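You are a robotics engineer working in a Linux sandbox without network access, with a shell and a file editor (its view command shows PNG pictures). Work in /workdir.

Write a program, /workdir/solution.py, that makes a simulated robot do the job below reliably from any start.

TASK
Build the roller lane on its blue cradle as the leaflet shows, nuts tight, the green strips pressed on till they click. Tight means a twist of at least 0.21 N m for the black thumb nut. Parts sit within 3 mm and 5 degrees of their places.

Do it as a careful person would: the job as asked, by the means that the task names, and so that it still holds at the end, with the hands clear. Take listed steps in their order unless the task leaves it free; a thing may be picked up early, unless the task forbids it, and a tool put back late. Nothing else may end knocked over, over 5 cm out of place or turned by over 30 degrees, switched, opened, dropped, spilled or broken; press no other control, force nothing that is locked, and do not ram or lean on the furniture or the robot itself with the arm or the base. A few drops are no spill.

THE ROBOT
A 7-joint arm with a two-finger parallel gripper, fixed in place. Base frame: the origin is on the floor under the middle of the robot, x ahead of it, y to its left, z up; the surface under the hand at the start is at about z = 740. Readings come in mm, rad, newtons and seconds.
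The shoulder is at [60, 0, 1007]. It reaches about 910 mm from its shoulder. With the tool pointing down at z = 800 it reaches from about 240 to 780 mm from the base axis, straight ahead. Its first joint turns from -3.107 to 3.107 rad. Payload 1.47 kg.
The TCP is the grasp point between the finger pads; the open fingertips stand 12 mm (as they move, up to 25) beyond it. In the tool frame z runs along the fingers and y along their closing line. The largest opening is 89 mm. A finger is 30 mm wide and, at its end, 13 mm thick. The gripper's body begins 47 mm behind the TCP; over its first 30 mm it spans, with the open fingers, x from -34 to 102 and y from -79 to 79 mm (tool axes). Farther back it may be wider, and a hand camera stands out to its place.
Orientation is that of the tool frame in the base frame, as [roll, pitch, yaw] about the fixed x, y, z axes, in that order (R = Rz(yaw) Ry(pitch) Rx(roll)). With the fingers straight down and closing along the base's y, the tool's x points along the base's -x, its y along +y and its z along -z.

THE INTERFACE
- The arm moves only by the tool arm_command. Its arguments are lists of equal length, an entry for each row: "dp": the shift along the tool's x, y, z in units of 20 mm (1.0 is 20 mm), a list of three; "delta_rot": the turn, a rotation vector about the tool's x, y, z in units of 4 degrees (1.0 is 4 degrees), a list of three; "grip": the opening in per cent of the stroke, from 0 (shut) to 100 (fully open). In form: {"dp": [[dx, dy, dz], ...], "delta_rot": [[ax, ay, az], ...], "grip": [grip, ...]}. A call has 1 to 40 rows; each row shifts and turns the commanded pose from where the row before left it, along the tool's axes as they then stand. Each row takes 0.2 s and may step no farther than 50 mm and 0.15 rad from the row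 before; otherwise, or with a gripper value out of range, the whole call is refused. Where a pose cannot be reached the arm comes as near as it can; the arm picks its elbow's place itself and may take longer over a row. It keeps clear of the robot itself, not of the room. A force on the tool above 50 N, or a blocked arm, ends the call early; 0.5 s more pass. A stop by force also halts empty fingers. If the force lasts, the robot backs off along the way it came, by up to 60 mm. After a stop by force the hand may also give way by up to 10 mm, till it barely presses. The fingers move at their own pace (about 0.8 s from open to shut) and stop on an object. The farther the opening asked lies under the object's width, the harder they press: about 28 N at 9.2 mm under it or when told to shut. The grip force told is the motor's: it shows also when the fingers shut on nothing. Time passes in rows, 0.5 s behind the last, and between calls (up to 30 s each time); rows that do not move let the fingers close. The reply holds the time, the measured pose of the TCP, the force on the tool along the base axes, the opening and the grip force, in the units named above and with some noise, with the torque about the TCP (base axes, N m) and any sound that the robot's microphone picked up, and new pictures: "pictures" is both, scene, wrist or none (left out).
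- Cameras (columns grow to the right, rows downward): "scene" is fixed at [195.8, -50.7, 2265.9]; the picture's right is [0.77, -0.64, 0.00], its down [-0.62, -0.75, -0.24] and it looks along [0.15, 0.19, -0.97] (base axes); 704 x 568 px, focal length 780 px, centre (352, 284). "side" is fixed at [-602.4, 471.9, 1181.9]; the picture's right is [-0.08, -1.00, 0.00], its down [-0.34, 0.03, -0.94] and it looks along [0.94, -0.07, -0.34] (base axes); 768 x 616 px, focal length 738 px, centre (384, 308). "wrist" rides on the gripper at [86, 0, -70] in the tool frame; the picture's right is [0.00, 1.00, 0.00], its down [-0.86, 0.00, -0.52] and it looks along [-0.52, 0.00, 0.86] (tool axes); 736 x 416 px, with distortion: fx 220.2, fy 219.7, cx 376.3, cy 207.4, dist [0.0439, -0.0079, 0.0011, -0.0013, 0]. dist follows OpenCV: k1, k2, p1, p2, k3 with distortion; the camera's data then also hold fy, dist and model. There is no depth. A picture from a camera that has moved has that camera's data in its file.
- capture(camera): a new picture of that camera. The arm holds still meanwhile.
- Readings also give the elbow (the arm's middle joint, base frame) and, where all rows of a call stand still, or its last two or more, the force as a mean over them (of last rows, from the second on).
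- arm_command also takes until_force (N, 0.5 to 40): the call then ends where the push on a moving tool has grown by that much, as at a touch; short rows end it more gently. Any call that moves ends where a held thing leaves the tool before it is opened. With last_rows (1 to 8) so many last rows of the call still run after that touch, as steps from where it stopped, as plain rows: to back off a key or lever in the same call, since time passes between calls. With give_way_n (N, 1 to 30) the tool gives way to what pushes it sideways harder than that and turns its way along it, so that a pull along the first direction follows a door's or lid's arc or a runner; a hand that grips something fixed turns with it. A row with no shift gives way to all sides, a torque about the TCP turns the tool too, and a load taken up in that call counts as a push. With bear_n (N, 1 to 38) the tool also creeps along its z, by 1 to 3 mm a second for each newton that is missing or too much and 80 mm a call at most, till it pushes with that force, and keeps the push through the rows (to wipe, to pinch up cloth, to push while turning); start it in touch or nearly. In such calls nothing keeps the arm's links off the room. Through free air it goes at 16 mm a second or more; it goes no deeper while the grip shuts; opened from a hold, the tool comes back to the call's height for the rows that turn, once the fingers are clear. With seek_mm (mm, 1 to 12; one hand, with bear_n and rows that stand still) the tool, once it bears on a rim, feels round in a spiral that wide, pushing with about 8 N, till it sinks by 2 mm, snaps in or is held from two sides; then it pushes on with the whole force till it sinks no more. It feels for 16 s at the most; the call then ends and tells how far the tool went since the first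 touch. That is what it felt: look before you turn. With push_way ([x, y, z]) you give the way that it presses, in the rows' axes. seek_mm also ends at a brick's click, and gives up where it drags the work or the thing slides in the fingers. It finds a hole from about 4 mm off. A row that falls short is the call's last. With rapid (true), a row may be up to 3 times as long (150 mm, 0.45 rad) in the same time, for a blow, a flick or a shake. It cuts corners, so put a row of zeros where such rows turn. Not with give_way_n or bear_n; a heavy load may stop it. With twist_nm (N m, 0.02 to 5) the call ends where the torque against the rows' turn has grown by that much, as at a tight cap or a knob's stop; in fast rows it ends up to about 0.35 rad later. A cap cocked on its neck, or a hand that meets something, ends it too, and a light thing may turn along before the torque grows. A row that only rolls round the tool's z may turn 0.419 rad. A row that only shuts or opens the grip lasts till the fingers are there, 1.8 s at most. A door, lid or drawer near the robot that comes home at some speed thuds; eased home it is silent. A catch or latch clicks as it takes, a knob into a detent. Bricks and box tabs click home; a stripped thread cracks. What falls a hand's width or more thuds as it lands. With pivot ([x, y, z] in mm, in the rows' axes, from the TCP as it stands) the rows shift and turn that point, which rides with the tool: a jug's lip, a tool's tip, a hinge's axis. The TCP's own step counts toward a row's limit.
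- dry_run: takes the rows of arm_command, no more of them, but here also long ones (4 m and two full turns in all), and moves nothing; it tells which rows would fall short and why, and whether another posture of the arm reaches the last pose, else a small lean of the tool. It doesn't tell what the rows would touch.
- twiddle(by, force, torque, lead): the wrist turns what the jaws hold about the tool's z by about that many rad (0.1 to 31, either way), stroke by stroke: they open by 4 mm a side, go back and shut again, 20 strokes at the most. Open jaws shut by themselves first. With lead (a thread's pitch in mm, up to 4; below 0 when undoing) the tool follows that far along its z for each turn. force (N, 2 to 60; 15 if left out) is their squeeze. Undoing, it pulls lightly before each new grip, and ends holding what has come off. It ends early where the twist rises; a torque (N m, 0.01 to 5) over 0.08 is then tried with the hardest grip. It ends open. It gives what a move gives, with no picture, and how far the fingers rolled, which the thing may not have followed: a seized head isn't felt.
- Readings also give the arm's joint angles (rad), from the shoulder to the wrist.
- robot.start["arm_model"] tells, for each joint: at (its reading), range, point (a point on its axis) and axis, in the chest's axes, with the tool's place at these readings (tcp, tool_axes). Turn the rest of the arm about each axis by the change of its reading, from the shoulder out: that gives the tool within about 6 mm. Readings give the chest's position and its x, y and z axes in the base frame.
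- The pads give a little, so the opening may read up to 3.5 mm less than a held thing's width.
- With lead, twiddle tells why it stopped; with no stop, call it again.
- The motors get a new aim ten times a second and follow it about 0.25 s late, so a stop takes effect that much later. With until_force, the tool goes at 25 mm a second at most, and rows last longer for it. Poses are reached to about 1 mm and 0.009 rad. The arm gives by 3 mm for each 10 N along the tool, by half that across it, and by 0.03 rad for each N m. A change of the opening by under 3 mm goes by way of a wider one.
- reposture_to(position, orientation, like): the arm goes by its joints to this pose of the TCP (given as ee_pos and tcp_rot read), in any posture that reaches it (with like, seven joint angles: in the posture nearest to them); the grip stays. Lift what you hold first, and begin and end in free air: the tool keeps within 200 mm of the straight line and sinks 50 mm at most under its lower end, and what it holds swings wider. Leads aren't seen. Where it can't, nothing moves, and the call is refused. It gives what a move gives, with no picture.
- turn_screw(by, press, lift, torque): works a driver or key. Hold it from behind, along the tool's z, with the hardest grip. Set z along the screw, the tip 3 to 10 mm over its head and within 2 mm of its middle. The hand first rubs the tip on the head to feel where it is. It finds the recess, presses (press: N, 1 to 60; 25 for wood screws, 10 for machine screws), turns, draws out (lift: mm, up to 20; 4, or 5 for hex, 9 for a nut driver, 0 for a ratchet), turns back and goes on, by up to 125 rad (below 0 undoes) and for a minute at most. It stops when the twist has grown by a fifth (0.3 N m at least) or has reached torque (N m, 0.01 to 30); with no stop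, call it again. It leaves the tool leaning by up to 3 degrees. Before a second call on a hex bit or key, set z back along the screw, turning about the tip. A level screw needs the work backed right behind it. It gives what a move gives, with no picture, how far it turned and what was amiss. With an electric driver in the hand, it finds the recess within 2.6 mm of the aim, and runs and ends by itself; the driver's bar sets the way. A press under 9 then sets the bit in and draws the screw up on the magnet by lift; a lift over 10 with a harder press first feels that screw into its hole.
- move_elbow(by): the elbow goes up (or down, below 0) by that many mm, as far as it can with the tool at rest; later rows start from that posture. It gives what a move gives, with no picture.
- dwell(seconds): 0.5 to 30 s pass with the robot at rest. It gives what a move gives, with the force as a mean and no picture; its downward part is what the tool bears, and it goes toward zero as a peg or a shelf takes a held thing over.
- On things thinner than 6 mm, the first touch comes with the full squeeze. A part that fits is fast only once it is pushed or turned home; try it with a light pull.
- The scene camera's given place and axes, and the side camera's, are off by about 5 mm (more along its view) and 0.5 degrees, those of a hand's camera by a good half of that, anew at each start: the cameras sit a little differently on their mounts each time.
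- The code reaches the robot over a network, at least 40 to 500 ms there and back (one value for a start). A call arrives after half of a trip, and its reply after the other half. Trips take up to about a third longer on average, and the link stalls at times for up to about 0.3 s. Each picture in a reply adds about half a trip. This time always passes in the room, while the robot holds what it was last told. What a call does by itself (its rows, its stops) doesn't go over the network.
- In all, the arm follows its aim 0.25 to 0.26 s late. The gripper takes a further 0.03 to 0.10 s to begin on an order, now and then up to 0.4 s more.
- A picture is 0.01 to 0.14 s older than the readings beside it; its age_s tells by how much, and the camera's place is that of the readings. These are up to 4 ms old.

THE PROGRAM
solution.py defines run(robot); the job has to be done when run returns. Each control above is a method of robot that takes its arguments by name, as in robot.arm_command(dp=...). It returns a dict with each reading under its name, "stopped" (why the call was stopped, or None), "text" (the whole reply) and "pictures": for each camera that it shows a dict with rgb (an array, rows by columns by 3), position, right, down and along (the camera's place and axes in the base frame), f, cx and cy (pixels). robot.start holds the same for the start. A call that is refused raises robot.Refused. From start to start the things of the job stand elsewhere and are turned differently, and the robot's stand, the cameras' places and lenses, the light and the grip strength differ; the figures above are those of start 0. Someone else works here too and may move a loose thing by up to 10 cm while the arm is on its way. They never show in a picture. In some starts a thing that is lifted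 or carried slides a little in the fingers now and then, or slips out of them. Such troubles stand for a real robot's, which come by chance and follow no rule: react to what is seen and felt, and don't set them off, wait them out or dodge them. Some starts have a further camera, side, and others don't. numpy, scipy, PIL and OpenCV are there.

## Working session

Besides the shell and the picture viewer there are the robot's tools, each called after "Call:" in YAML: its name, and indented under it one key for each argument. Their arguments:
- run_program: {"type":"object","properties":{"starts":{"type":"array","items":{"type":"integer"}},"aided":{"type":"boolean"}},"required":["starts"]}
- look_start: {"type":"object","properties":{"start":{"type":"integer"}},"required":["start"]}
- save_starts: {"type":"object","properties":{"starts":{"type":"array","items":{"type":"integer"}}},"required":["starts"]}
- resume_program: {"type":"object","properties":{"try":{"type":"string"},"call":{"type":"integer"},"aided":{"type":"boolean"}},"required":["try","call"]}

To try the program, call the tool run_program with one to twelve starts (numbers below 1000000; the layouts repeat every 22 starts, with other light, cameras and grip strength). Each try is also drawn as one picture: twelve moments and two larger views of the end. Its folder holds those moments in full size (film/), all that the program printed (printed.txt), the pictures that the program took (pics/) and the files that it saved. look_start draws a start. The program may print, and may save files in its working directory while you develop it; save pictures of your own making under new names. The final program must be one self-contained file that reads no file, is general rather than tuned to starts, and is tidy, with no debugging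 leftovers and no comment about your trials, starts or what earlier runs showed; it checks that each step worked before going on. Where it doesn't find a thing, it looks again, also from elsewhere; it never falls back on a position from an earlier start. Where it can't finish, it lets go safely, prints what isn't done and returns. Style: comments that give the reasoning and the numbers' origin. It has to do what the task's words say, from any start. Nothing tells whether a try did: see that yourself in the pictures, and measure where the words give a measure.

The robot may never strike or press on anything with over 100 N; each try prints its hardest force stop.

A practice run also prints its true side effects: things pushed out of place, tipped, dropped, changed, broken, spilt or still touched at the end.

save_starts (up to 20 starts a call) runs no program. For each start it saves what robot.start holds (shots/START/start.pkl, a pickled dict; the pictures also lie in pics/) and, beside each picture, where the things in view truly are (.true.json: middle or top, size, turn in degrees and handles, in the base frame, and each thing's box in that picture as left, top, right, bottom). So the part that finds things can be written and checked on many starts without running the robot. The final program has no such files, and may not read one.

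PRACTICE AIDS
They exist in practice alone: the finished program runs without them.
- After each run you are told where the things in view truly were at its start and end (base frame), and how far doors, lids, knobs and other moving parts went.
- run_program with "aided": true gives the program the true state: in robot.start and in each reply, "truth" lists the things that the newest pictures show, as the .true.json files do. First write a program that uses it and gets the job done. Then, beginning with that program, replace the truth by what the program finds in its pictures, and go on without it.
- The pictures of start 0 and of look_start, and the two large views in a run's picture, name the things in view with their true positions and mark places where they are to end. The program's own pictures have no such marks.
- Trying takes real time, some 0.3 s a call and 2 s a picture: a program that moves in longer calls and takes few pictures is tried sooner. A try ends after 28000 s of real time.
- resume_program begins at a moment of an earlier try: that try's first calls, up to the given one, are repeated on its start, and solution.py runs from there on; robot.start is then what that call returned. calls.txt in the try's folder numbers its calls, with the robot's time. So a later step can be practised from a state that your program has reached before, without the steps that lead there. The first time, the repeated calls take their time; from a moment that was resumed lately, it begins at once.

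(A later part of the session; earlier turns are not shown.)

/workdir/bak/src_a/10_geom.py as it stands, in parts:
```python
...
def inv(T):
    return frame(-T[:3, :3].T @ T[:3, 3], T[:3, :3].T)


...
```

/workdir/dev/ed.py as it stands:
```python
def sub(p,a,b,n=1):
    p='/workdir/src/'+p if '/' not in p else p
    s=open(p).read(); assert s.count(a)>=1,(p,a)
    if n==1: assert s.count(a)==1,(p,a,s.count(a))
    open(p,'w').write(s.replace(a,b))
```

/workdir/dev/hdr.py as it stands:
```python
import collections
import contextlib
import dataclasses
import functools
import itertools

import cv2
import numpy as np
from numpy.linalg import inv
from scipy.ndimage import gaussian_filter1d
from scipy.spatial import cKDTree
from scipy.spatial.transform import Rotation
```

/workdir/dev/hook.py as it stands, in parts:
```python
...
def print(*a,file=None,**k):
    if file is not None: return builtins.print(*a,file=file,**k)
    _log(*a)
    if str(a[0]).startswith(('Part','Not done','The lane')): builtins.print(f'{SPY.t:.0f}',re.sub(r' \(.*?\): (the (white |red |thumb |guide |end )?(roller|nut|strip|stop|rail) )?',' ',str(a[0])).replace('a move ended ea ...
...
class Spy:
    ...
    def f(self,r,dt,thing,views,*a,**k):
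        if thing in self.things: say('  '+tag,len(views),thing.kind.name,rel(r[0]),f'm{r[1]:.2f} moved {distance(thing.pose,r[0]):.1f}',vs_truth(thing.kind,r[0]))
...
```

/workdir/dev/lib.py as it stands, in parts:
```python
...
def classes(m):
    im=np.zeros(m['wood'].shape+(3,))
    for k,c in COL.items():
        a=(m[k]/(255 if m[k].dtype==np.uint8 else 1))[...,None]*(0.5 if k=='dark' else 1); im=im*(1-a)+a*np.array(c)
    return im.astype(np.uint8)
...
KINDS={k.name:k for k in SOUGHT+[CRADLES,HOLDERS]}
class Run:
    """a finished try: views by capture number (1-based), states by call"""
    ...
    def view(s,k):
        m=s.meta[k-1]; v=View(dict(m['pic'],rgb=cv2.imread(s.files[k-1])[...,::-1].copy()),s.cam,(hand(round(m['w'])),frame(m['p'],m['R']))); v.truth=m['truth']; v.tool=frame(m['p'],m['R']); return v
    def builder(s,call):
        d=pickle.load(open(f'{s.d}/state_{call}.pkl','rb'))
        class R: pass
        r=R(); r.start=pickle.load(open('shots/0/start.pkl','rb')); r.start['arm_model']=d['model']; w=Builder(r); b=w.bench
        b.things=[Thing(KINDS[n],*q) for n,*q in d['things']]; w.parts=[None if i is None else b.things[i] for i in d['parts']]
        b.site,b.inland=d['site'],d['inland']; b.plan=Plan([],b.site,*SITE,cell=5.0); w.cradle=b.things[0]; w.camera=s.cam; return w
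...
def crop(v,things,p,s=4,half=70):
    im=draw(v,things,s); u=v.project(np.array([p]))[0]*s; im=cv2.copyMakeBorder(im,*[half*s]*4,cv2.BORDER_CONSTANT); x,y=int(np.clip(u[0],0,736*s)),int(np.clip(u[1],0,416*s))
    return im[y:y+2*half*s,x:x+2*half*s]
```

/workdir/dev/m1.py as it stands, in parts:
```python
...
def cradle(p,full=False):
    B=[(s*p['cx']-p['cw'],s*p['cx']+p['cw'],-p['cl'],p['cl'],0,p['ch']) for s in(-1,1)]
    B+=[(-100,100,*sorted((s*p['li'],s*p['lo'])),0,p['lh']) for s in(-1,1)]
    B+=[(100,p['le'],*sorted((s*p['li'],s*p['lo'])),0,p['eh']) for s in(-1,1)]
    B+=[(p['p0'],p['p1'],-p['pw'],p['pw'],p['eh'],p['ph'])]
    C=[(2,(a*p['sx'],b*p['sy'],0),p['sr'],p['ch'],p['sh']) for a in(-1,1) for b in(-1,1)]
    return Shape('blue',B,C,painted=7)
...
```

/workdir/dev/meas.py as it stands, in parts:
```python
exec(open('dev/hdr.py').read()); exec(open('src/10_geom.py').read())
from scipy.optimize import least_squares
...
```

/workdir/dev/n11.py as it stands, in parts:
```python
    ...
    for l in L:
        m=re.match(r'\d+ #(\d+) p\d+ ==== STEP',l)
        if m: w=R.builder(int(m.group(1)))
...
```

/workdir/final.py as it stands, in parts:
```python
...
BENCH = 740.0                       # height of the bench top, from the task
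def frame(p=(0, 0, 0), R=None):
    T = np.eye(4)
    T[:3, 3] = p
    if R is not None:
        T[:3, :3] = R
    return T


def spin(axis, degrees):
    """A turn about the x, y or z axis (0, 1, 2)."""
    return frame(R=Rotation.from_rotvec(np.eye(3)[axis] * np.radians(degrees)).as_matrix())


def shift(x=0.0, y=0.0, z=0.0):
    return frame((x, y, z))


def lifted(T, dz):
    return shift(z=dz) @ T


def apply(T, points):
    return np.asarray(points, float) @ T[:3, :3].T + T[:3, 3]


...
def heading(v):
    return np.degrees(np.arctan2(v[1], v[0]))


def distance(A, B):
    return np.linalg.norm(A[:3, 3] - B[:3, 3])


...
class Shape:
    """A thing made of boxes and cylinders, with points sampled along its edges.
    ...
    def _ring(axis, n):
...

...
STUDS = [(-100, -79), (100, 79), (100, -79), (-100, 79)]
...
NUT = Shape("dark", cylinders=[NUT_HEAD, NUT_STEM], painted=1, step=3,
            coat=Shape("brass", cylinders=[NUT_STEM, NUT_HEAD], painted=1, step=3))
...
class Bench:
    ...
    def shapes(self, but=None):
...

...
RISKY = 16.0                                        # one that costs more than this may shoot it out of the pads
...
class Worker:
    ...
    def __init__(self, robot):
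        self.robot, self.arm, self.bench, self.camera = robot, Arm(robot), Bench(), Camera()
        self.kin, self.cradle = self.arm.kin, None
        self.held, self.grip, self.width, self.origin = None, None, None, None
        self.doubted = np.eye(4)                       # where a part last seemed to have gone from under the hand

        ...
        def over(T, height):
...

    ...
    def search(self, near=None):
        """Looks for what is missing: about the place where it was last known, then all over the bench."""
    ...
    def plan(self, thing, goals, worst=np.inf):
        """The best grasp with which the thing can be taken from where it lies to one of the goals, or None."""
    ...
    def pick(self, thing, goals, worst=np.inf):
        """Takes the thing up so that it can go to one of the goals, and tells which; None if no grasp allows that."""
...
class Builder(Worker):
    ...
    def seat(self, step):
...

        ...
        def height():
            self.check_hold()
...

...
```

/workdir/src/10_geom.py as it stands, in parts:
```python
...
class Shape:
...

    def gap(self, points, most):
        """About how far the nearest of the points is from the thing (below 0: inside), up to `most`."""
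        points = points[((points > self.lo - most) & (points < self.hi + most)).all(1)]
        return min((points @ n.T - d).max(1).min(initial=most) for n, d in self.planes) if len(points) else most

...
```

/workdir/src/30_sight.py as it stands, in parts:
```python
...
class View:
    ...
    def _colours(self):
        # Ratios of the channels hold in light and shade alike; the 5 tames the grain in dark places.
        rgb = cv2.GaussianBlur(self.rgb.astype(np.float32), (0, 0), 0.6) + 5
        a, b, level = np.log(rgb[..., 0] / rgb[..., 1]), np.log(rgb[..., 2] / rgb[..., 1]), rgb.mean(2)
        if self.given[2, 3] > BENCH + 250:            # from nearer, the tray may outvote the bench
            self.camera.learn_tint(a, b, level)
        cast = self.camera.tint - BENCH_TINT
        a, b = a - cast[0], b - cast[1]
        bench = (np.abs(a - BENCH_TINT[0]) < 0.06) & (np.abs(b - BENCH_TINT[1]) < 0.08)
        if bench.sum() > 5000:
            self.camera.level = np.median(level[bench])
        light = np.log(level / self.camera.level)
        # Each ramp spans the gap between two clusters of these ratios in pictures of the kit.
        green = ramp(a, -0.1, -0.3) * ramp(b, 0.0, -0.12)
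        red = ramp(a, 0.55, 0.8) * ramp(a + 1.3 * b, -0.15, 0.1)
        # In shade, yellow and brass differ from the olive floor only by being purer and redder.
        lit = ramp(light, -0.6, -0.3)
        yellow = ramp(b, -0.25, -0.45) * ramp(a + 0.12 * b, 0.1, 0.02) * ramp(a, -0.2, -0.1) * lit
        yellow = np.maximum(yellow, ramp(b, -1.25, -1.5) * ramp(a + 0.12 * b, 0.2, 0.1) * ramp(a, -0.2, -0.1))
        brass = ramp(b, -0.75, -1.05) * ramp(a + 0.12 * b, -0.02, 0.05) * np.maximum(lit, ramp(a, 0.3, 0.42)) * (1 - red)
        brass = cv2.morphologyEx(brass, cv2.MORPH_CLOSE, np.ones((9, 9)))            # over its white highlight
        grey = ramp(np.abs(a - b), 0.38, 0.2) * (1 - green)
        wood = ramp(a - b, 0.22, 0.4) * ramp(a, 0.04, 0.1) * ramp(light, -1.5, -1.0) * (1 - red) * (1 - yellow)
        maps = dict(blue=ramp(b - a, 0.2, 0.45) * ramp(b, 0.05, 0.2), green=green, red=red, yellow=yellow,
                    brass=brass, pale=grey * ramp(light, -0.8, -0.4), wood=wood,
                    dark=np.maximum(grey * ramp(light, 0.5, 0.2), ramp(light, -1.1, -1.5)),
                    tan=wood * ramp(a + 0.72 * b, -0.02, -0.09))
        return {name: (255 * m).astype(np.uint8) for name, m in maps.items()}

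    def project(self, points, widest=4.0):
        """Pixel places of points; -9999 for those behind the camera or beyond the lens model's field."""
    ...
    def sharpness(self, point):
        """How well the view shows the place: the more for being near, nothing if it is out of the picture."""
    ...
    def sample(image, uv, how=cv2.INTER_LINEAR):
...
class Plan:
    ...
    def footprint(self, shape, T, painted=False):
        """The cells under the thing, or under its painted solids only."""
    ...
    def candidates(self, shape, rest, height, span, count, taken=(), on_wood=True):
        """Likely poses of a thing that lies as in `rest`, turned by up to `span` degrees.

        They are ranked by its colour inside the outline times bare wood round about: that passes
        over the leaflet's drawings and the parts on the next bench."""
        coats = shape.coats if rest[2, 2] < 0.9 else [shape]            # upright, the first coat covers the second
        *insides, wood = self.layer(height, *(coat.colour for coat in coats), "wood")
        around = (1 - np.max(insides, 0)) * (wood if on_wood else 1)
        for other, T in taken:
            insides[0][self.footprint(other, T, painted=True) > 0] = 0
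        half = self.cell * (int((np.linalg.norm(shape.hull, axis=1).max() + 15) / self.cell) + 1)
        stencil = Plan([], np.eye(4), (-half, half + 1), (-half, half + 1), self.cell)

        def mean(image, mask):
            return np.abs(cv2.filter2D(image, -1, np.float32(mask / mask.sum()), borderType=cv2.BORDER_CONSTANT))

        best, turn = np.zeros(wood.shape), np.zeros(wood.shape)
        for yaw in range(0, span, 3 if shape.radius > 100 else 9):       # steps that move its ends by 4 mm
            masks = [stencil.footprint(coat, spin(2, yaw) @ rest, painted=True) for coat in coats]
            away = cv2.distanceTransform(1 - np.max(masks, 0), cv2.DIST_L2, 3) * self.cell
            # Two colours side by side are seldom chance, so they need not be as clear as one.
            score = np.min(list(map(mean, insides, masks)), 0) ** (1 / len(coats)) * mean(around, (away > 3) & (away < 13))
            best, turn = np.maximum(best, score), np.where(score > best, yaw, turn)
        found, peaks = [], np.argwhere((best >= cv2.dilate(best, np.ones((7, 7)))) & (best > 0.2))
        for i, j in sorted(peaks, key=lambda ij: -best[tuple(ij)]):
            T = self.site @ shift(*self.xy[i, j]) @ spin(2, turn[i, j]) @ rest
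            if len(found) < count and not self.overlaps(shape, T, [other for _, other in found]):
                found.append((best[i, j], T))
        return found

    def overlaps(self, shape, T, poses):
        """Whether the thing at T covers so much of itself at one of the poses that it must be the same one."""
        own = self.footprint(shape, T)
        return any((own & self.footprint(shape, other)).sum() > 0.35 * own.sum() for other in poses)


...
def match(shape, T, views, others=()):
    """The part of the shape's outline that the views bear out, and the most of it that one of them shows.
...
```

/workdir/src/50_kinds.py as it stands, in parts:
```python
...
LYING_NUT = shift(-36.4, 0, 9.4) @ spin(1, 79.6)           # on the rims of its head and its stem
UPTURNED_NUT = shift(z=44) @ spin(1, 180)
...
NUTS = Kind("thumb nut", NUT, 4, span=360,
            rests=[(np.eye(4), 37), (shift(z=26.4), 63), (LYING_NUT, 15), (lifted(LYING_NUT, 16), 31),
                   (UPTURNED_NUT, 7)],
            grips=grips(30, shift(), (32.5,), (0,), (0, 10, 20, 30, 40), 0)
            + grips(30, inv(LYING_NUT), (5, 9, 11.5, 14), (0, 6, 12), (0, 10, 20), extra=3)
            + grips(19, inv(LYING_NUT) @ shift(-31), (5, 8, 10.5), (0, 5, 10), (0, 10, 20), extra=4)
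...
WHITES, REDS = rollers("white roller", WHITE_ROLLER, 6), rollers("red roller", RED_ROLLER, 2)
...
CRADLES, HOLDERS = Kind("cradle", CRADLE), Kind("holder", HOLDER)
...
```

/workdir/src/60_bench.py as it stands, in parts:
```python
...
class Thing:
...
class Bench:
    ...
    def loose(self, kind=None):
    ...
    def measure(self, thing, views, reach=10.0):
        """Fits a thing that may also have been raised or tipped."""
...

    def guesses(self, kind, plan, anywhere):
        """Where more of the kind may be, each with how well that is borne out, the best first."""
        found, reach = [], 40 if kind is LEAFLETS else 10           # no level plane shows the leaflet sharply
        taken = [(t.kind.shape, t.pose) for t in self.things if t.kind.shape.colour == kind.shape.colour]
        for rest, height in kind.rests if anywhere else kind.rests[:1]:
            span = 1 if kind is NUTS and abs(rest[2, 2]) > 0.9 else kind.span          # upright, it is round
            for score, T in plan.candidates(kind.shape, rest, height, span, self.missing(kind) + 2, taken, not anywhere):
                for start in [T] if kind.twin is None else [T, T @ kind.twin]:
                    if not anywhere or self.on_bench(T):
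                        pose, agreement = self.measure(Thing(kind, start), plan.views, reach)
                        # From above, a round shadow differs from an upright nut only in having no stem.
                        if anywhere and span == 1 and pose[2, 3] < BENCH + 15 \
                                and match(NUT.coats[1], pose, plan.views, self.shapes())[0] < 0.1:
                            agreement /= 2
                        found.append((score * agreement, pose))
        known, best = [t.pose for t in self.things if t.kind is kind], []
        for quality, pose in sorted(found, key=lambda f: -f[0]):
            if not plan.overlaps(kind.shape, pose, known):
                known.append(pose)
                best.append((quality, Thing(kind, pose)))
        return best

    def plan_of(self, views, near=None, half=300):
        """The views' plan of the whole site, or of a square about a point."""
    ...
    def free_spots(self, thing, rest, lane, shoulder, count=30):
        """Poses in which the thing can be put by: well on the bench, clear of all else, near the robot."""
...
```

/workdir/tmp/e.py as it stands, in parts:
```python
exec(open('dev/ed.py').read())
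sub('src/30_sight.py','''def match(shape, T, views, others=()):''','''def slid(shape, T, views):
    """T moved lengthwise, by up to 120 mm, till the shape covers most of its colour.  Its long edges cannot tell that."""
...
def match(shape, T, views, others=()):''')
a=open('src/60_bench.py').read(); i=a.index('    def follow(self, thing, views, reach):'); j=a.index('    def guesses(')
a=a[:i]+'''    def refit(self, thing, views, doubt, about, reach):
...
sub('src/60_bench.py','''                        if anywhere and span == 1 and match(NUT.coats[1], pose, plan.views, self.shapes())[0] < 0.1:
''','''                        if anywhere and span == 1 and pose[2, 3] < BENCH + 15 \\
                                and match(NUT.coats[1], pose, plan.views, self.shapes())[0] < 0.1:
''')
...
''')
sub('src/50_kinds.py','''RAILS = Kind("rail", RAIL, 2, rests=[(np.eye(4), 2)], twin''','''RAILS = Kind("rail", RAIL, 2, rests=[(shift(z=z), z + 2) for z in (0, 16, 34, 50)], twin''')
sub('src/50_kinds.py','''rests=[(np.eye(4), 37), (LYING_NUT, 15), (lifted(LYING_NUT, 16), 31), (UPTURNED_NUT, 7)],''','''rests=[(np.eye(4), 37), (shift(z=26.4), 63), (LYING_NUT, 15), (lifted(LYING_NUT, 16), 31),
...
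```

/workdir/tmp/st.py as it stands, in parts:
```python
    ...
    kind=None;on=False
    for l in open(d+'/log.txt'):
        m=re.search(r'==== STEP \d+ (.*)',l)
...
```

View /workdir/t.png

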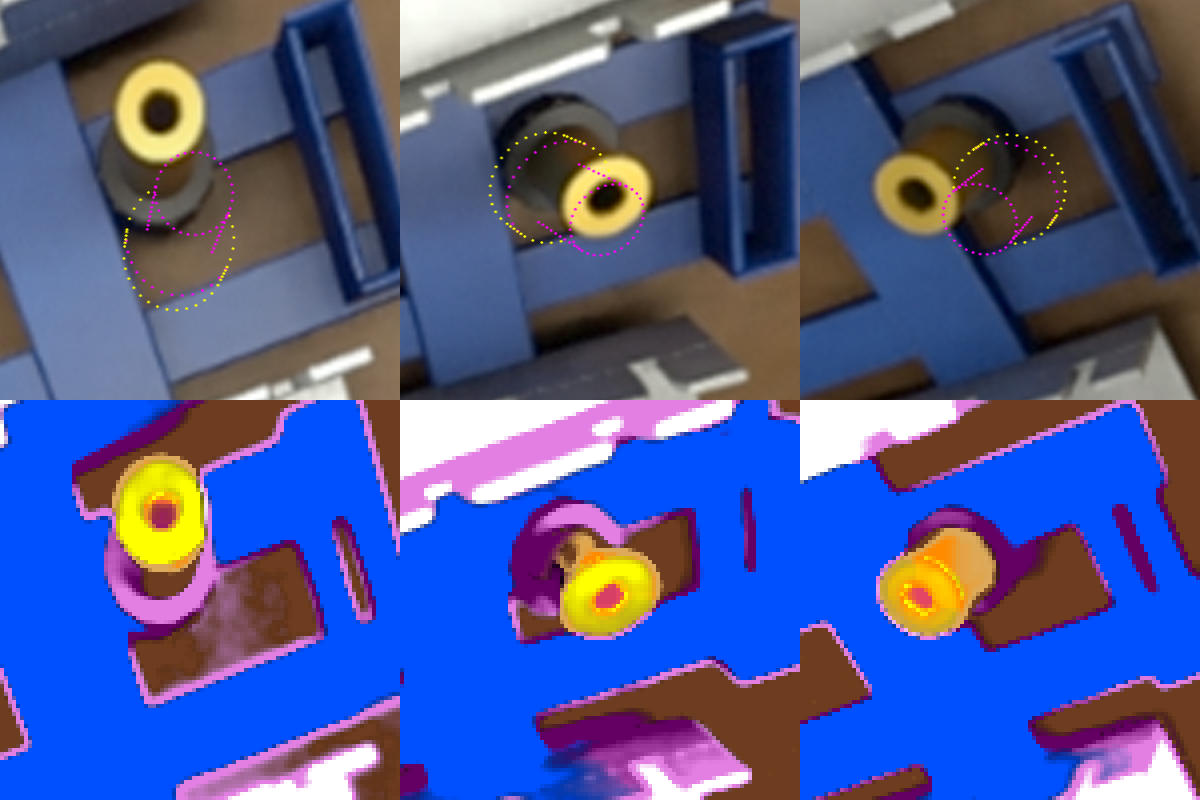

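```bash
cd /workdir; export OMP_NUM_THREADS=1 OPENBLAS_NUM_THREADS=1; python3 - <<'E'
exec(open('dev/ed.py').read())
sub('src/30_sight.py','''        coats = shape.coats if rest[2, 2] < 0.9 else [shape]            # upright, the first coat covers the second
''','''        # Of a thing that stands on one end, the coat that is on top covers the other.
        coats = shape.coats if abs(rest[2, 2]) < 0.9 else shape.coats[-1:] if rest[2, 2] < 0 else [shape]
''')
sub('src/30_sight.py','''        for other, T in taken:
            insides[0][self.footprint(other, T, painted=True) > 0] = 0
''','''        for other, T in taken:
            insides[0][self.footprint(other, T, painted=True) > 0] = 0
''')
sub('src/50_kinds.py','''                   (UPTURNED_NUT, 7)],''','''                   (UPTURNED_NUT, 44), (lifted(UPTURNED_NUT, 12), 56)],''')
sub('src/30_sight.py','''.sum() > 0.35 * own.sum()''','''.sum() > 0.45 * own.sum()''')
sub('src/60_bench.py','''                        if anywhere and span == 1 and pose[2, 3] < BENCH + 15 \\
''','''                        if anywhere and span == 1 and pose[2, 3] < BENCH + 15 \\
''')
sub('src/60_bench.py','''        known, best = [t.pose for t in self.things if t.kind is kind], []
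''','''        if anywhere and kind in (WHITES, REDS):
            for pose, agreement in (self.measure(Thing(kind, T), plan.views, 5) for T in self.valleys(plan.views)):
                found.append((0.7 * agreement, pose))              # 0.7 is the plan score of a roller in the open
        known, best = [t.pose for t in self.things if t.kind is kind], []
''')
sub('src/60_bench.py','''    def guesses(self, kind, plan, anywhere):
''','''    def valleys(self, views):
        """Poses in view between two built-in rollers, where a third does not stand out by its colour.

        It has sunk between them, or lies on both rails, or on one."""
        laid = [t.pose for t in self.things if t.fitted and t.kind in (WHITES, REDS)]
        poses = [frame((A[:3, 3] + B[:3, 3]) / 2, A[:3, :3]) @ shift(x, 0, z) @ spin(2, yaw) @ spin(1, -1.3 * x)
                 for A, B in itertools.combinations(laid, 2) if distance(A, B) < 50
                 for x, z in ((0, 9), (0, 17), (8, 15), (-8, 15)) for yaw in (-5, 5)]
        return [T for T in poses if sum(view.sharpness(T[:3, 3]) > 0.5 for view in views) > 1]

    def guesses(self, kind, plan, anywhere):
''')
E
cat > tmp/n47.py <<'E'
exec(open('dev/lib.py').read())
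rel=lambda T:(lambda D:f"{D[:3,3].round(1)} y{heading(D[:3,0]):.1f} p{np.degrees(np.arcsin(D[2,0])):.1f} z{D[2,2]:.2f}")(inv(b.site)@T)
r=Run('027_start245'); w=r.builder(265); b=w.bench
p=apply(b.site,(135,0,25))
for ks in ((60,61,62),range(66,72),range(90,96)):
    V=[r.view(k) for k in ks]; G=b.guesses(NUTS,b.plan_of(V,p),True)
    print([(round(float(q),2),rel(t.pose)) for q,t in G[:3]])
    if ks[0]==60: th=G[0][1]; V0=V
b.things.append(th)
for rest in (np.eye(4),LYING_NUT):
    g=w.plan(th,b.free_spots(th,rest,w.cradle.pose,w.kin.shoulder),RISKY); print(g and (g.cost,g.tool[:3,2]))
r=Run('027_start243'); w=r.builder(814); b=w.bench
t=[t for t in b.loose(WHITES) if abs((inv(b.site)@t.pose)[0,3]+351)<10][0]; b.things.remove(t)
for ks in ((179,180,181),(182,183,184),range(188,194)):
    V=[r.view(k) for k in ks]; t0=time.time(); G=b.guesses(WHITES,b.plan_of(V,b.site[:3,3]),True)
    print(round(time.time()-t0),[(round(float(q),2),rel(t.pose)) for q,t in G[:3]])
    if ks[0]==179: th=G[0][1]
b.things.append(th)
g=w.plan(th,[w.seat(11)@spin(2,a) for a in (0,180)]); print(g and (g.cost,g.grip[:3,3],g.opening))
E
python3 tmp/n47.py
```

```text
[(0.18, '[127.6  14.2  52.1] y179.9 p0.4 z-1.00'), (0.09, '[  23.2 -148.7   21.1] y-0.0 p0.8 z1.00'), (0.06, '[  -1.3 -148.3   26.6] y-0.0 p0.1 z1.00')]
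[(0.17, '[  40.5 -136.6    0. ] y-0.0 p-0.0 z1.00'), (0.13, '[   1.7 -110.4   29.4] y0.1 p1.6 z1.00'), (0.12, '[420.3 127.9  56. ] y-180.0 p0.0 z-1.00')]
[(0.15, '[ -74.6 -145.1   26.4] y-0.0 p0.0 z1.00'), (0.03, '[138.8   9.2  25.7] y-174.0 p-86.3 z0.06'), (0.01, '[236.  253.6  13. ] y153.0 p-81.9 z0.14')]
None
(np.float64(9.202042912559179), array([-0.18,  0.68, -0.71]))
13 [(0.52, '[-114.6   -7.4   52.6] y-84.2 p12.2 z0.98'), (0.16, '[-42.    0.7  40.8] y87.1 p-3.8 z1.00'), (0.15, '[-83.7   8.5  47.1] y81.3 p-3.2 z1.00')]
17 [(0.46, '[-115.5   -7.6   52.6] y-84.9 p11.6 z0.98'), (0.3, '[-45.7   0.3  49.4] y90.3 p0.6 z1.00'), (0.29, '[-85.1   0.4  42.9] y93.2 p-1.2 z1.00')]
16 [(0.31, '[-116.    -7.2   53.3] y-81.9 p11.3 z0.98'), (0.2, '[-36.3  -0.9  40.6] y90.4 p0.4 z1.00'), (0.17, '[ 1.6 -7.1 54.1] y95.3 p-4.1 z1.00')]
(np.float64(3.1337854627751685), array([18.37,  0.  , 21.91]), 34)
```

```bash
cd /workdir; export OMP_NUM_THREADS=1 OPENBLAS_NUM_THREADS=1; cat > tmp/n47.py <<'E'
exec(open('dev/lib.py').read())
rel=lambda T:(lambda D:f"{D[:3,3].round(1)} y{heading(D[:3,0]):.1f} p{np.degrees(np.arcsin(D[2,0])):.1f} z{D[2,2]:.2f}")(inv(b.site)@T)
r=Run('027_start245'); w=r.builder(265); b=w.bench
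T=b.site@shift(127.6,14.2,8)@UPTURNED_NUT; p=T[:3,3]
for k in list(range(60,63))+list(range(66,72))+list(range(90,96)):
    v=r.view(k); 
    if v.sharpness(p)<0.3: continue
    ring=v.project(apply(T,7*Shape._ring(2,12)))[None]
    print(k,'brass',v.sample(v.maps['brass'],ring).mean().round(),'yellow',v.sample(v.maps['yellow'],ring).mean().round(),v.sample(v.rgb,ring).mean((0,1)).round(),[round(float(match(c,T,[v],b.shapes())[0]),2) for c in (NUT,NUT.coats[1])], v.camera.level)
V=[r.view(k) for k in (60,61,62)]
print([(round(float(s),2),rel(T)) for s,T in b.plan_of(V,p).candidates(NUT,lifted(UPTURNED_NUT,12),56,1,3,[],False)], match(NUT,T,V,b.shapes()))
E
python3 tmp/n47.py
```

```text
60 brass 15.0 yellow 250.0 [247. 220. 103.] [0.37, 0.03] 82.39913
61 brass 90.0 yellow 211.0 [248. 211.  83.] [0.65, 0.11] 88.9328
62 brass 147.0 yellow 101.0 [166. 133.  45.] [0.55, 0.11] 70.204216
66 brass 0.0 yellow 0.0 [239. 244. 203.] [0.0, 0.0] 78.99484
67 brass 161.0 yellow 149.0 [198. 161.  55.] [0.68, 0.16] 81.797356
68 brass 169.0 yellow 114.0 [177. 142.  47.] [0.6, 0.16] 78.92847
69 brass 64.0 yellow 19.0 [148. 118.  48.] [0.38, 0.0] 76.92623
71 brass 72.0 yellow 158.0 [221. 188.  89.] [0.65, 0.17] 80.324615
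90 brass 59.0 yellow 30.0 [155. 124.  51.] [0.48, 0.03] 78.99624
92 brass 73.0 yellow 152.0 [221. 187.  86.] [0.67, 0.28] 79.74004
94 brass 36.0 yellow 25.0 [169. 138.  65.] [0.55, 0.0] 87.3855
95 brass 0.0 yellow 0.0 [244. 244. 210.] [0.0, 0.0] 76.53134
[(0.42, '[ 403.6 -255.8   56. ] y-180.0 p-0.0 z-1.00'), (0.32, '[130.6  17.2  56. ] y-180.0 p-0.0 z-1.00'), (0.3, '[-151.4   62.2   56. ] y-180.0 p-0.0 z-1.00')] (np.float64(0.5353016538587054), np.float64(1.0))
```

```bash
cd /workdir; export OMP_NUM_THREADS=1 OPENBLAS_NUM_THREADS=1; cat > dev/n48.py <<'E'
# finder regression: the first three views after each loss of a part
import re
exec(open('dev/lib.py').read())
KIND=sys.argv[1:]
for d in sorted(glob.glob('runs/02[367]*')):
    L=open(d+'/log.txt').read().replace('np.float64','').split('\n'); r=None; seen=set()
    for i,l in enumerate(L):
        m=re.match(r'\d+ #(\d+) p\d+ ==== STEP',l)
        if m: state=int(m[1])
        m=re.match(r'\d+ #\d+ p\d+ PICK (.*?) \[(.*?)\]',l)
        if m: pick=(m[1],np.array(m[2].split(),float))
        m=re.match(r'\d+ #\d+ p(\d+) SEARCH \[(.*?)\]',l)
        if m and pick[0].split()[-1] in KIND and 'under the hand' not in ' '.join(L[i:i+12]):
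            g=next((x for x in L[i:i+8] if 'guesses '+pick[0] in x),None)
            if not g: continue
            p0,p1=int(m[1]),int(re.search(r' p(\d+)',g)[1])
            r=r or Run(d[5:]); w=r.builder(state); b=w.bench; kind=KINDS[pick[0]]
            if not b.loose(kind): continue
            b.things.remove(min(b.loose(kind),key=lambda t:np.linalg.norm((inv(b.site)@t.pose)[:3,3]-pick[1])))
            V=[r.view(k) for k in range(p0+1,p1+1)]
            G=b.guesses(kind,b.plan_of(V,np.array(m[2].split(),float)),True)
            old=re.findall(r"\(\(([\d.]+)\), '\[(.*?)\]",g)
            print(d[-3:],p0,pick[0][:7],'old',[(float(q),np.array(p.split(),float).round().astype(int).tolist()) for q,p in old[:2]],'new',[(round(float(q),2),(inv(b.site)@t.pose)[:3,3].round().astype(int).tolist()) for q,t in G[:2]],flush=True)
E
python3 - <<'E'
exec(open('dev/ed.py').read())
sub('src/30_sight.py','''        brass = cv2.morphologyEx(brass, cv2.MORPH_CLOSE, np.ones((9, 9)))            # over its white highlight
''','''        # Where brass mirrors the lamp it is yellow, with a white highlight that is closed over.
        brass = cv2.morphologyEx(np.maximum(brass, yellow), cv2.MORPH_CLOSE, np.ones((9, 9)))
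''')
sub('src/60_bench.py','''                found.append((0.7 * agreement, pose))              # 0.7 is the plan score of a roller in the open
''','''                found.append((agreement / 2, pose))                # one that is there agrees by 0.7, else by 0.4 at most
''')
E
python3 dev/n48.py nut
```

```text
220 72 thumb n old [(0.68, [97, 162, 0]), (0.34, [22, -123, 0])] new [(0.67, [97, 162, 1]), (0.34, [11, -84, 26])]
221 61 thumb n old [(0.71, [479, 159, 0]), (0.21, [390, -118, 0])] new [(0.71, [479, 159, 0]), (0.26, [400, -80, 26])]
231 66 thumb n old [(0.65, [218, -72, 9]), (0.0, [-103, -81, 25])] new [(0.68, [218, -72, 9]), (0.11, [-49, -58, 19])]
231 101 thumb n old [(0.42, [64, -2, 12]), (0.09, [-219, -45, 22])] new [(0.44, [63, -2, 12]), (0.08, [-219, -46, 20])]
231 146 thumb n old [(0.52, [76, -2, 16]), (0.17, [68, 4, 21])] new [(0.56, [76, -2, 16]), (0.17, [68, 4, 21])]
231 176 thumb n old [(0.42, [82, -1, 9]), (0.14, [76, 0, 14])] new [(0.45, [81, -3, 12]), (0.13, [76, 0, 15])]
231 200 thumb n old [(0.46, [80, -3, 12]), (0.12, [74, 1, 17])] new [(0.49, [80, -3, 12]), (0.13, [74, 1, 17])]
231 224 thumb n old [(0.25, [72, -10, 25]), (0.07, [62, -10, 9])] new [(0.25, [72, -10, 25]), (0.11, [138, -28, 29])]
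232 54 thumb n old [(0.62, [220, 126, 9]), (0.15, [-125, -95, 0])] new [(0.62, [220, 126, 9]), (0.34, [59, -97, 26])]
232 67 thumb n old [(0.42, [260, -33, -7]), (0.11, [245, -21, 4])] new [(0.39, [262, -32, -6]), (0.12, [41, -146, 26])]
232 80 thumb n old [(0.43, [257, -33, -6])] new [(0.44, [257, -33, -7]), (0.03, [414, -130, 20])]
232 130 thumb n old [(0.65, [217, -2, 9])] new [(0.64, [217, -2, 9]), (0.09, [223, -14, 9])]
232 171 thumb n old [(0.65, [216, -2, 9]), (0.09, [217, -12, 9])] new [(0.65, [216, -2, 9]), (0.1, [218, -12, 9])]
232 243 thumb n old [(0.46, [155, 171, 44]), (0.1, [-33, -128, 0])] new [(0.18, [145, -80, 26]), (0.17, [-4, -96, 26])]
233 65 thumb n old [(0.67, [282, 227, 9]), (0.12, [149, 41, 0])] new [(0.72, [282, 227, 9]), (0.28, [177, 67, 26])]
233 77 thumb n old [(0.68, [293, -2, 9]), (0.08, [-4, -156, 0])] new [(0.71, [293, -2, 9]), (0.19, [39, -141, 26])]
233 107 thumb n old [(0.21, [142, -26, 13]), (0.08, [-124, -55, -4])] new [(0.35, [147, -2, 12]), (0.21, [142, -26, 14])]
235 37 thumb n old [(0.07, [-12, -36, 9]), (0.07, [-305, -41, 25])] new [(0.32, [-107, -75, 27]), (0.08, [-11, -36, 9])]
235 86 thumb n old [(0.31, [-65, -71, 30]), (0.17, [-54, -76, 26])] new [(0.31, [-65, -71, 30]), (0.26, [-115, -74, 27])]
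235 144 thumb n old [(0.14, [-46, -76, 29]), (0.05, [17, -33, 8])] new [(0.33, [-116, -74, 26]), (0.23, [-64, -72, 30])]
238 88 thumb n old [(0.61, [-60, -77, 19]), (0.02, [-264, -48, 26])] new [(0.61, [-60, -77, 19]), (0.01, [132, -147, 6])]
238 124 thumb n old [(0.73, [485, -16, 0]), (0.17, [289, -152, 0])] new [(0.73, [485, -16, 0]), (0.18, [289, -152, 0])]
243 75 thumb n old [(0.39, [102, -78, 27]), (0.13, [-48, -54, 25])] new [(0.38, [102, -78, 27]), (0.13, [-51, -55, 22])]
243 91 thumb n old [(0.68, [-88, 142, 10]), (0.17, [17, -89, 26])] new [(0.69, [-88, 142, 10]), (0.17, [17, -89, 26])]
245 59 thumb n old [(0.1, [22, -149, 21]), (0.1, [124, 6, 33])] new [(0.55, [128, 14, 52]), (0.13, [130, 8, 42])]
245 163 thumb n old [(0.59, [293, -30, 10]), (0.09, [127, 48, 4])] new [(0.6, [293, -30, 10]), (0.36, [128, 14, 52])]
245 249 thumb n old [(0.61, [270, -55, 10]), (0.14, [123, 22, 40])] new [(0.64, [270, -55, 10]), (0.32, [128, 14, 52])]
```

```bash
cd /workdir; export OMP_NUM_THREADS=1 OPENBLAS_NUM_THREADS=1; python3 - <<'E'
exec(open('dev/ed.py').read())
sub('src/30_sight.py','''        # Of a thing that stands on one end, the coat that is on top covers the other.
        coats = shape.coats if abs(rest[2, 2]) < 0.9 else shape.coats[-1:] if rest[2, 2] < 0 else [shape]
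''','''        coats = [coat for coat in shape.coats if coat.spans(rest, height)] or [shape]
''')
sub('src/10_geom.py','''    def gap(self, points, most):
''','''    def spans(self, T, height):
        """Whether the first solid, with the thing at T, reaches through the level plane at that height."""
        zs = apply(T, self.corners[0])[:, 2]
        return zs.min() < height < zs.max()

    def gap(self, points, most):
''')
sub('src/50_kinds.py','''                   (UPTURNED_NUT, 44), (lifted(UPTURNED_NUT, 12), 56)],''','''                   (UPTURNED_NUT, 7), (UPTURNED_NUT, 43), (lifted(UPTURNED_NUT, 12), 55)],''')
sub('src/60_bench.py','''                        # From above, a round shadow differs from an upright nut only in having no stem.
                        if anywhere and span == 1 and pose[2, 3] < BENCH + 15 \\
                                and match(NUT.coats[1], pose, plan.views, self.shapes())[0] < 0.1:
                            agreement /= 2
                        found.append((score * agreement, pose))
''','''                        shadow = anywhere and kind is NUTS and self.may_be_shadow(pose, plan.views)
                        found.append((score * agreement / (1 + shadow), pose))
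''')
sub('src/60_bench.py','''    def valleys(self, views):
''','''    def may_be_shadow(self, T, views):
        """From above, a round shadow differs from an upright nut only in having no stem, nor a stud to stand on."""
        from_studs = np.linalg.norm(apply(inv(self.things[0].pose), T[:3, 3])[:2] - STUDS, axis=1)
        return T[2, 2] > 0.9 and from_studs.min() > 6 and match(NUT.coats[1], T, views, self.shapes())[0] < 0.1

    def valleys(self, views):
''')
E
python3 - <<'E'
exec(open('dev/lib.py').read())
for rest,h in NUTS.rests: print(h,[c.colour for c in NUT.coats if c.spans(rest,h)])
E
python3 dev/n48.py nut | sed 's/thumb n old.*new//'
```

```text
37 ['dark']
63 ['dark']
15 ['dark', 'brass']
31 ['dark', 'brass']
7 ['dark']
43 ['brass']
55 ['brass']
220 72  [(0.67, [97, 162, 1]), (0.17, [22, -123, 0])]
221 61  [(0.71, [479, 159, 0]), (0.13, [400, -80, 26])]
231 66  [(0.68, [218, -72, 9]), (0.06, [-49, -58, 19])]
231 101  [(0.44, [63, -2, 12]), (0.08, [-219, -46, 20])]
231 146  [(0.56, [76, -2, 16]), (0.17, [68, 4, 21])]
231 176  [(0.45, [81, -3, 12]), (0.13, [76, 0, 15])]
231 200  [(0.49, [80, -3, 12]), (0.13, [74, 1, 17])]
231 224  [(0.25, [72, -10, 25]), (0.09, [61, -9, 9])]
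232 54  [(0.62, [220, 126, 9]), (0.17, [59, -97, 26])]
232 67  [(0.39, [262, -32, -6]), (0.11, [255, -11, 9])]
232 80  [(0.44, [257, -33, -7]), (0.03, [414, -130, 20])]
232 130  [(0.64, [217, -2, 9]), (0.09, [223, -14, 9])]
232 171  [(0.65, [216, -2, 9]), (0.1, [218, -12, 9])]
232 243  [(0.09, [145, -80, 26]), (0.09, [-4, -96, 26])]
233 65  [(0.72, [282, 227, 9]), (0.14, [177, 67, 26])]
233 77  [(0.71, [293, -2, 9]), (0.09, [39, -141, 26])]
233 107  [(0.35, [147, -2, 12]), (0.21, [142, -26, 14])]
235 37  [(0.32, [-107, -75, 27]), (0.08, [-11, -36, 9])]
235 86  [(0.31, [-65, -71, 30]), (0.25, [-56, -59, 50])]
235 144  [(0.33, [-116, -74, 26]), (0.23, [-64, -72, 30])]
238 88  [(0.3, [-60, -77, 19]), (0.01, [132, -147, 6])]
238 124  [(0.73, [485, -16, 0]), (0.18, [289, -152, 0])]
243 75  [(0.38, [102, -78, 27]), (0.07, [-51, -55, 22])]
243 91  [(0.69, [-88, 142, 10]), (0.09, [17, -89, 26])]
245 59  [(0.55, [128, 14, 52]), (0.13, [130, 8, 42])]
245 163  [(0.6, [293, -30, 10]), (0.35, [128, 14, 52])]
245 249  [(0.64, [270, -55, 10]), (0.31, [128, 14, 52])]
```

```bash
cd /workdir; export OMP_NUM_THREADS=1 OPENBLAS_NUM_THREADS=1; cat > tmp/n47.py <<'E'
exec(open('dev/lib.py').read())
rel=lambda T:(lambda D:f"{D[:3,3].round(1)} y{heading(D[:3,0]):.1f} p{np.degrees(np.arcsin(D[2,0])):.1f} z{D[2,2]:.2f}")(inv(b.site)@T)
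r=Run('026_start232'); w=r.builder(sorted(int(f.split('_')[-1][:-4]) for f in glob.glob(r.d+'/state_*'))[-1]); b=w.bench
T=b.site@shift(155,171,0)@UPTURNED_NUT; p=T[:3,3]
V=[r.view(k) for k in (244,245,246)]
for h in (7,43): print([(round(float(s),2),rel(T)) for s,T in b.plan_of(V,p).candidates(NUT,UPTURNED_NUT,h,1,3,[],False)], match(NUT,T,V))
def cl(v):
    u=v.project(np.array([p]))[0].astype(int); return cv2.resize(np.pad(classes(v.maps),((50,50),(50,50),(0,0)))[u[1]:u[1]+100,u[0]:u[0]+100],None,fx=3,fy=3,interpolation=0)
cv2.imwrite('t.png',np.vstack([np.hstack([crop(v,[(NUT,T)],p,3,50) for v in V]),np.hstack([cl(v) for v in V])]))
E
python3 tmp/n47.py
```

```text
[(0.64, '[83. 81. 44.] y-180.0 p-0.0 z-1.00'), (0.52, '[-19. -60.  44.] y-180.0 p-0.0 z-1.00'), (0.5, '[134. -51.  44.] y-180.0 p-0.0 z-1.00')] (np.float64(0.8143369830297581), np.float64(1.0))
[(0.69, '[287. 168.  44.] y-180.0 p-0.0 z-1.00'), (0.64, '[272. 207.  44.] y-180.0 p-0.0 z-1.00'), (0.57, '[155. 171.  44.] y-180.0 p-0.0 z-1.00')] (np.float64(0.8143369830297581), np.float64(1.0))
```

View /workdir/t.png

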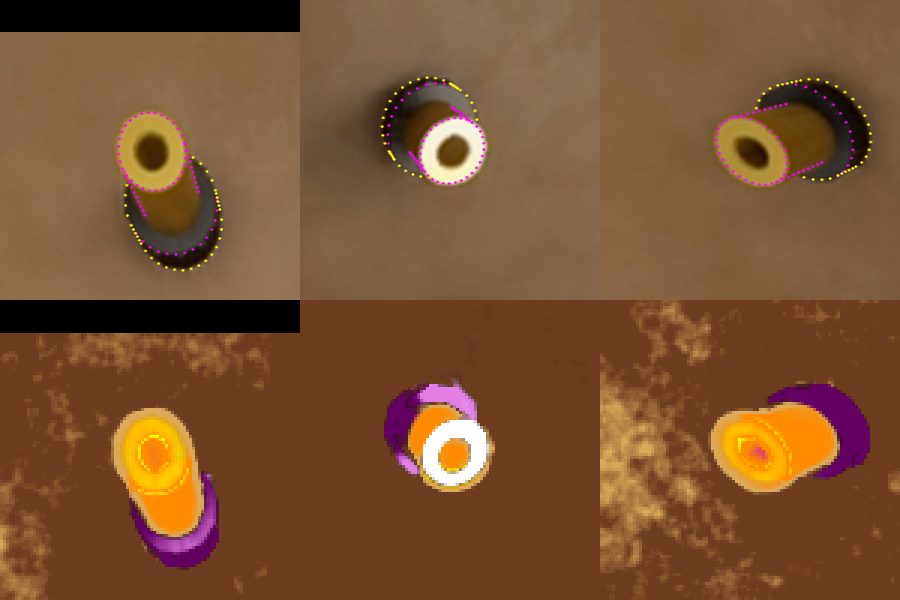

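```bash
cd /workdir; export OMP_NUM_THREADS=1 OPENBLAS_NUM_THREADS=1; python3 - <<'E'
exec(open('dev/ed.py').read())
sub('src/50_kinds.py','''(UPTURNED_NUT, 7), (UPTURNED_NUT, 43)''','''(UPTURNED_NUT, 43)''')
sub('src/60_bench.py','''        taken = [(t.kind.shape, t.pose) for t in self.things if t.kind.shape.colour == kind.shape.colour]
''','''        alike = (kind.shape.colour, "yellow" if kind is NUTS else None)
        taken = [(t.kind.shape, t.pose) for t in self.things if t.kind is not HOLDERS and t.kind.shape.colour in alike]
''')
sub('src/60_bench.py','''score * agreement / (1 + shadow)''','''score * agreement * (0.6 if shadow else 1)''')
E
sed -i 's/^for d in sorted(glob.glob(.runs\/02\[367\]\*.)):/for d in sorted(glob.glob(os.environ.get("RUNS","runs\/02[367]*"))):/; s/^import re/import re,os/' dev/n48.py
RUNS='runs/02[67]_start2[34][25]' python3 dev/n48.py nut | sed 's/thumb n old.*new//'; python3 dev/n48.py roller | cut -c1-170
```

```text
232 54  [(0.62, [220, 126, 9]), (0.21, [59, -97, 26])]
232 67  [(0.39, [262, -32, -6]), (0.11, [255, -11, 9])]
232 80  [(0.44, [257, -33, -7]), (0.03, [414, -130, 20])]
232 130  [(0.64, [217, -2, 9]), (0.09, [223, -14, 9])]
232 171  [(0.65, [216, -2, 9]), (0.1, [218, -12, 9])]
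232 243  [(0.45, [155, 171, 44]), (0.11, [145, -80, 26])]
235 37  [(0.32, [-107, -75, 27]), (0.09, [-11, -36, 9])]
235 86  [(0.31, [-65, -71, 30]), (0.25, [-56, -59, 50])]
235 144  [(0.33, [-116, -74, 26]), (0.23, [-64, -72, 30])]
245 59  [(0.55, [128, 14, 52]), (0.13, [130, 8, 42])]
245 163  [(0.6, [293, -30, 10]), (0.35, [128, 14, 52])]
245 249  [(0.64, [270, -55, 10]), (0.31, [128, 14, 52])]
220 101 white r old [(0.7, [-226, 68, 37]), (0.29, [-408, 2, 34])] new [(0.69, [-226, 68, 37]), (0.24, [-408, 2, 37])]
221 122 white r old [(0.71, [-318, 104, 33]), (0.51, [-316, 169, 23])] new [(0.71, [-317, 104, 33]), (0.27, [-99, 305, 56])]
221 146 white r old [(0.61, [-312, 174, 22]), (0.17, [-167, 50, 69])] new [(0.61, [-312, 174, 21]), (0.19, [-167, 50, 69])]
221 162 white r old [(0.63, [-311, 173, 21]), (0.19, [-166, 51, 68])] new [(0.62, [-311, 173, 21]), (0.2, [-166, 51, 67])]
221 178 white r old [(0.54, [-307, 170, 23]), (0.19, [-166, 51, 68])] new [(0.53, [-307, 170, 23]), (0.2, [-165, 52, 64])]
221 210 white r old [(0.57, [-307, 171, 22]), (0.18, [-165, 51, 65])] new [(0.58, [-307, 171, 22]), (0.21, [-165, 51, 65])]
221 242 white r old [(0.59, [-307, 171, 22]), (0.18, [-166, 52, 69])] new [(0.59, [-307, 171, 22]), (0.21, [-164, 51, 64])]
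221 294 white r old [(0.56, [-309, 170, 22]), (0.1, [-162, 33, 64])] new [(0.56, [-308, 170, 23]), (0.11, [-162, 32, 64])]
222 125 red rol old [(0.58, [-330, 227, 11])] new [(0.58, [-330, 227, 11]), (0.06, [-336, 215, 67])]
226 85 white r old [(0.52, [-211, 94, 22]), (0.27, [26, 308, 67])] new [(0.52, [-211, 94, 22]), (0.27, [26, 308, 67])]
226 98 white r old [(0.57, [-211, 94, 22]), (0.31, [49, 308, 56])] new [(0.56, [-211, 94, 22]), (0.31, [49, 308, 56])]
230 16 red rol old [(0.86, [29, 100, 11]), (0.06, [36, 117, 56])] new [(0.87, [29, 100, 11]), (0.06, [37, 117, 55])]
230 146 white r old [(0.62, [-247, -28, 21]), (0.32, [-154, 259, 56])] new [(0.62, [-247, -27, 21]), (0.32, [-154, 259, 56])]
230 186 white r old [(0.61, [-283, 135, 21]), (0.26, [38, -3, 57])] new [(0.61, [-283, 135, 21]), (0.18, [-119, 1, 54])]
234 93 white r old [(0.35, [-57, -2, 37]), (0.07, [-18, 29, 60])] new [(0.37, [-57, -2, 37]), (0.1, [-117, 0, 37])]
235 243 white r old [(0.42, [26, 11, 44]), (0.09, [119, -40, 48])] new [(0.42, [26, 11, 45]), (0.17, [-89, 4, 44])]
237 64 white r old [(0.53, [-227, -102, 11]), (0.04, [-242, -92, 63])] new [(0.53, [-227, -102, 11]), (0.04, [-242, -92, 63])]
237 117 white r old [(0.81, [-279, 258, 11]), (0.21, [-112, 84, 25])] new [(0.81, [-279, 258, 11]), (0.21, [-111, 84, 25])]
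237 157 red rol old [(0.7, [-316, -5, 21]), (0.19, [40, 6, 22])] new [(0.69, [-317, -5, 21]), (0.28, [10, -1, 50])]
238 16 white r old [(0.67, [-131, -26, 11])] new [(0.67, [-131, -26, 11])]
238 214 red rol old [(0.8, [-282, -7, 30]), (0.34, [38, -3, 22])] new [(0.79, [-282, -7, 30]), (0.17, [-7, -8, 51])]
239 16 white r old [(0.63, [183, -26, 38]), (0.29, [-4, 196, 56])] new [(0.63, [183, -26, 38]), (0.29, [-4, 196, 56])]
239 93 white r old [(0.52, [-58, -1, 37]), (0.05, [-24, 7, 40])] new [(0.52, [-58, -1, 37]), (0.12, [-118, 4, 43])]
239 109 white r old [(0.7, [-208, 83, 37]), (0.19, [-399, -11, 55])] new [(0.7, [-208, 83, 37]), (0.22, [-420, -21, 33])]
239 130 red rol old [(0.77, [-264, 147, 20]), (0.11, [-291, 4, 67])] new [(0.77, [-264, 147, 21]), (0.11, [-291, 4, 66])]
240 113 red rol old [(0.69, [-190, 133, 11])] new [(0.69, [-190, 133, 11]), (0.03, [-241, 0, 53])]
240 134 white r old [(0.64, [-348, -10, 22]), (0.18, [-127, -7, 11])] new [(0.64, [-348, -10, 22]), (0.3, [-130, 0, 49])]
240 166 white r old [(0.53, [-167, 2, 11]), (0.48, [98, 2, 37])] new [(0.48, [98, 2, 37]), (0.41, [-167, -1, 11])]
241 16 red rol old [(0.79, [322, 253, 11])] new [(0.79, [322, 253, 11])]
241 81 white r old [(0.58, [-225, 135, 22]), (0.08, [-152, -76, 48])] new [(0.6, [-225, 135, 22]), (0.11, [-398, -21, 40])]
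241 119 white r old [(0.42, [75, 7, 44]), (0.05, [112, -56, 60])] new [(0.42, [75, 7, 44]), (0.15, [-117, 7, 56])]
241 147 red rol old [(0.64, [319, 259, 11])] new [(0.62, [319, 259, 11])]
241 175 white r old [(0.38, [-179, 9, 18]), (0.04, [-219, 23, 50])] new [(0.39, [-179, 9, 18]), (0.2, [-42, 2, 58])]
242 16 white r old [(0.81, [-154, -6, 11]), (0.29, [59, 189, 56])] new [(0.81, [-154, -6, 11]), (0.29, [59, 189, 56])]
242 29 white r old [(0.77, [315, -21, 12]), (0.12, [183, 168, 57])] new [(0.77, [315, -21, 12]), (0.11, [184, 165, 60])]
243 149 white r old [(0.65, [-352, -21, 29]), (0.46, [-36, 7, 11])] new [(0.65, [-352, -21, 29]), (0.19, [-123, 2, 46])]
243 178 white r old [(0.11, [142, 49, 11]), (0.06, [131, -42, 47])] new [(0.37, [-115, -7, 53]), (0.12, [-42, 1, 41])]
244 16 white r old [(0.78, [282, -56, 12]), (0.34, [94, 223, 56])] new [(0.78, [282, -56, 12]), (0.34, [94, 223, 56])]
244 90 white r old [(0.57, [-271, -10, 22]), (0.09, [-219, -25, 79])] new [(0.57, [-271, -10, 22]), (0.07, [-210, -28, 11])]
244 111 white r old [(0.53, [-98, -4, 37]), (0.1, [-210, 61, 11])] new [(0.52, [-98, -3, 37]), (0.08, [-72, 25, 7])]
244 127 white r old [(0.56, [-58, -3, 37]), (0.1, [-18, -21, 91])] new [(0.55, [-58, -3, 37]), (0.1, [-124, -12, 56])]
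244 178 red rol old [(0.04, [2, 20, 61]), (0.0, [48, -7, 11])] new [(0.1, [-4, 21, 65]), (0.0, [48, -7, 11])]
```

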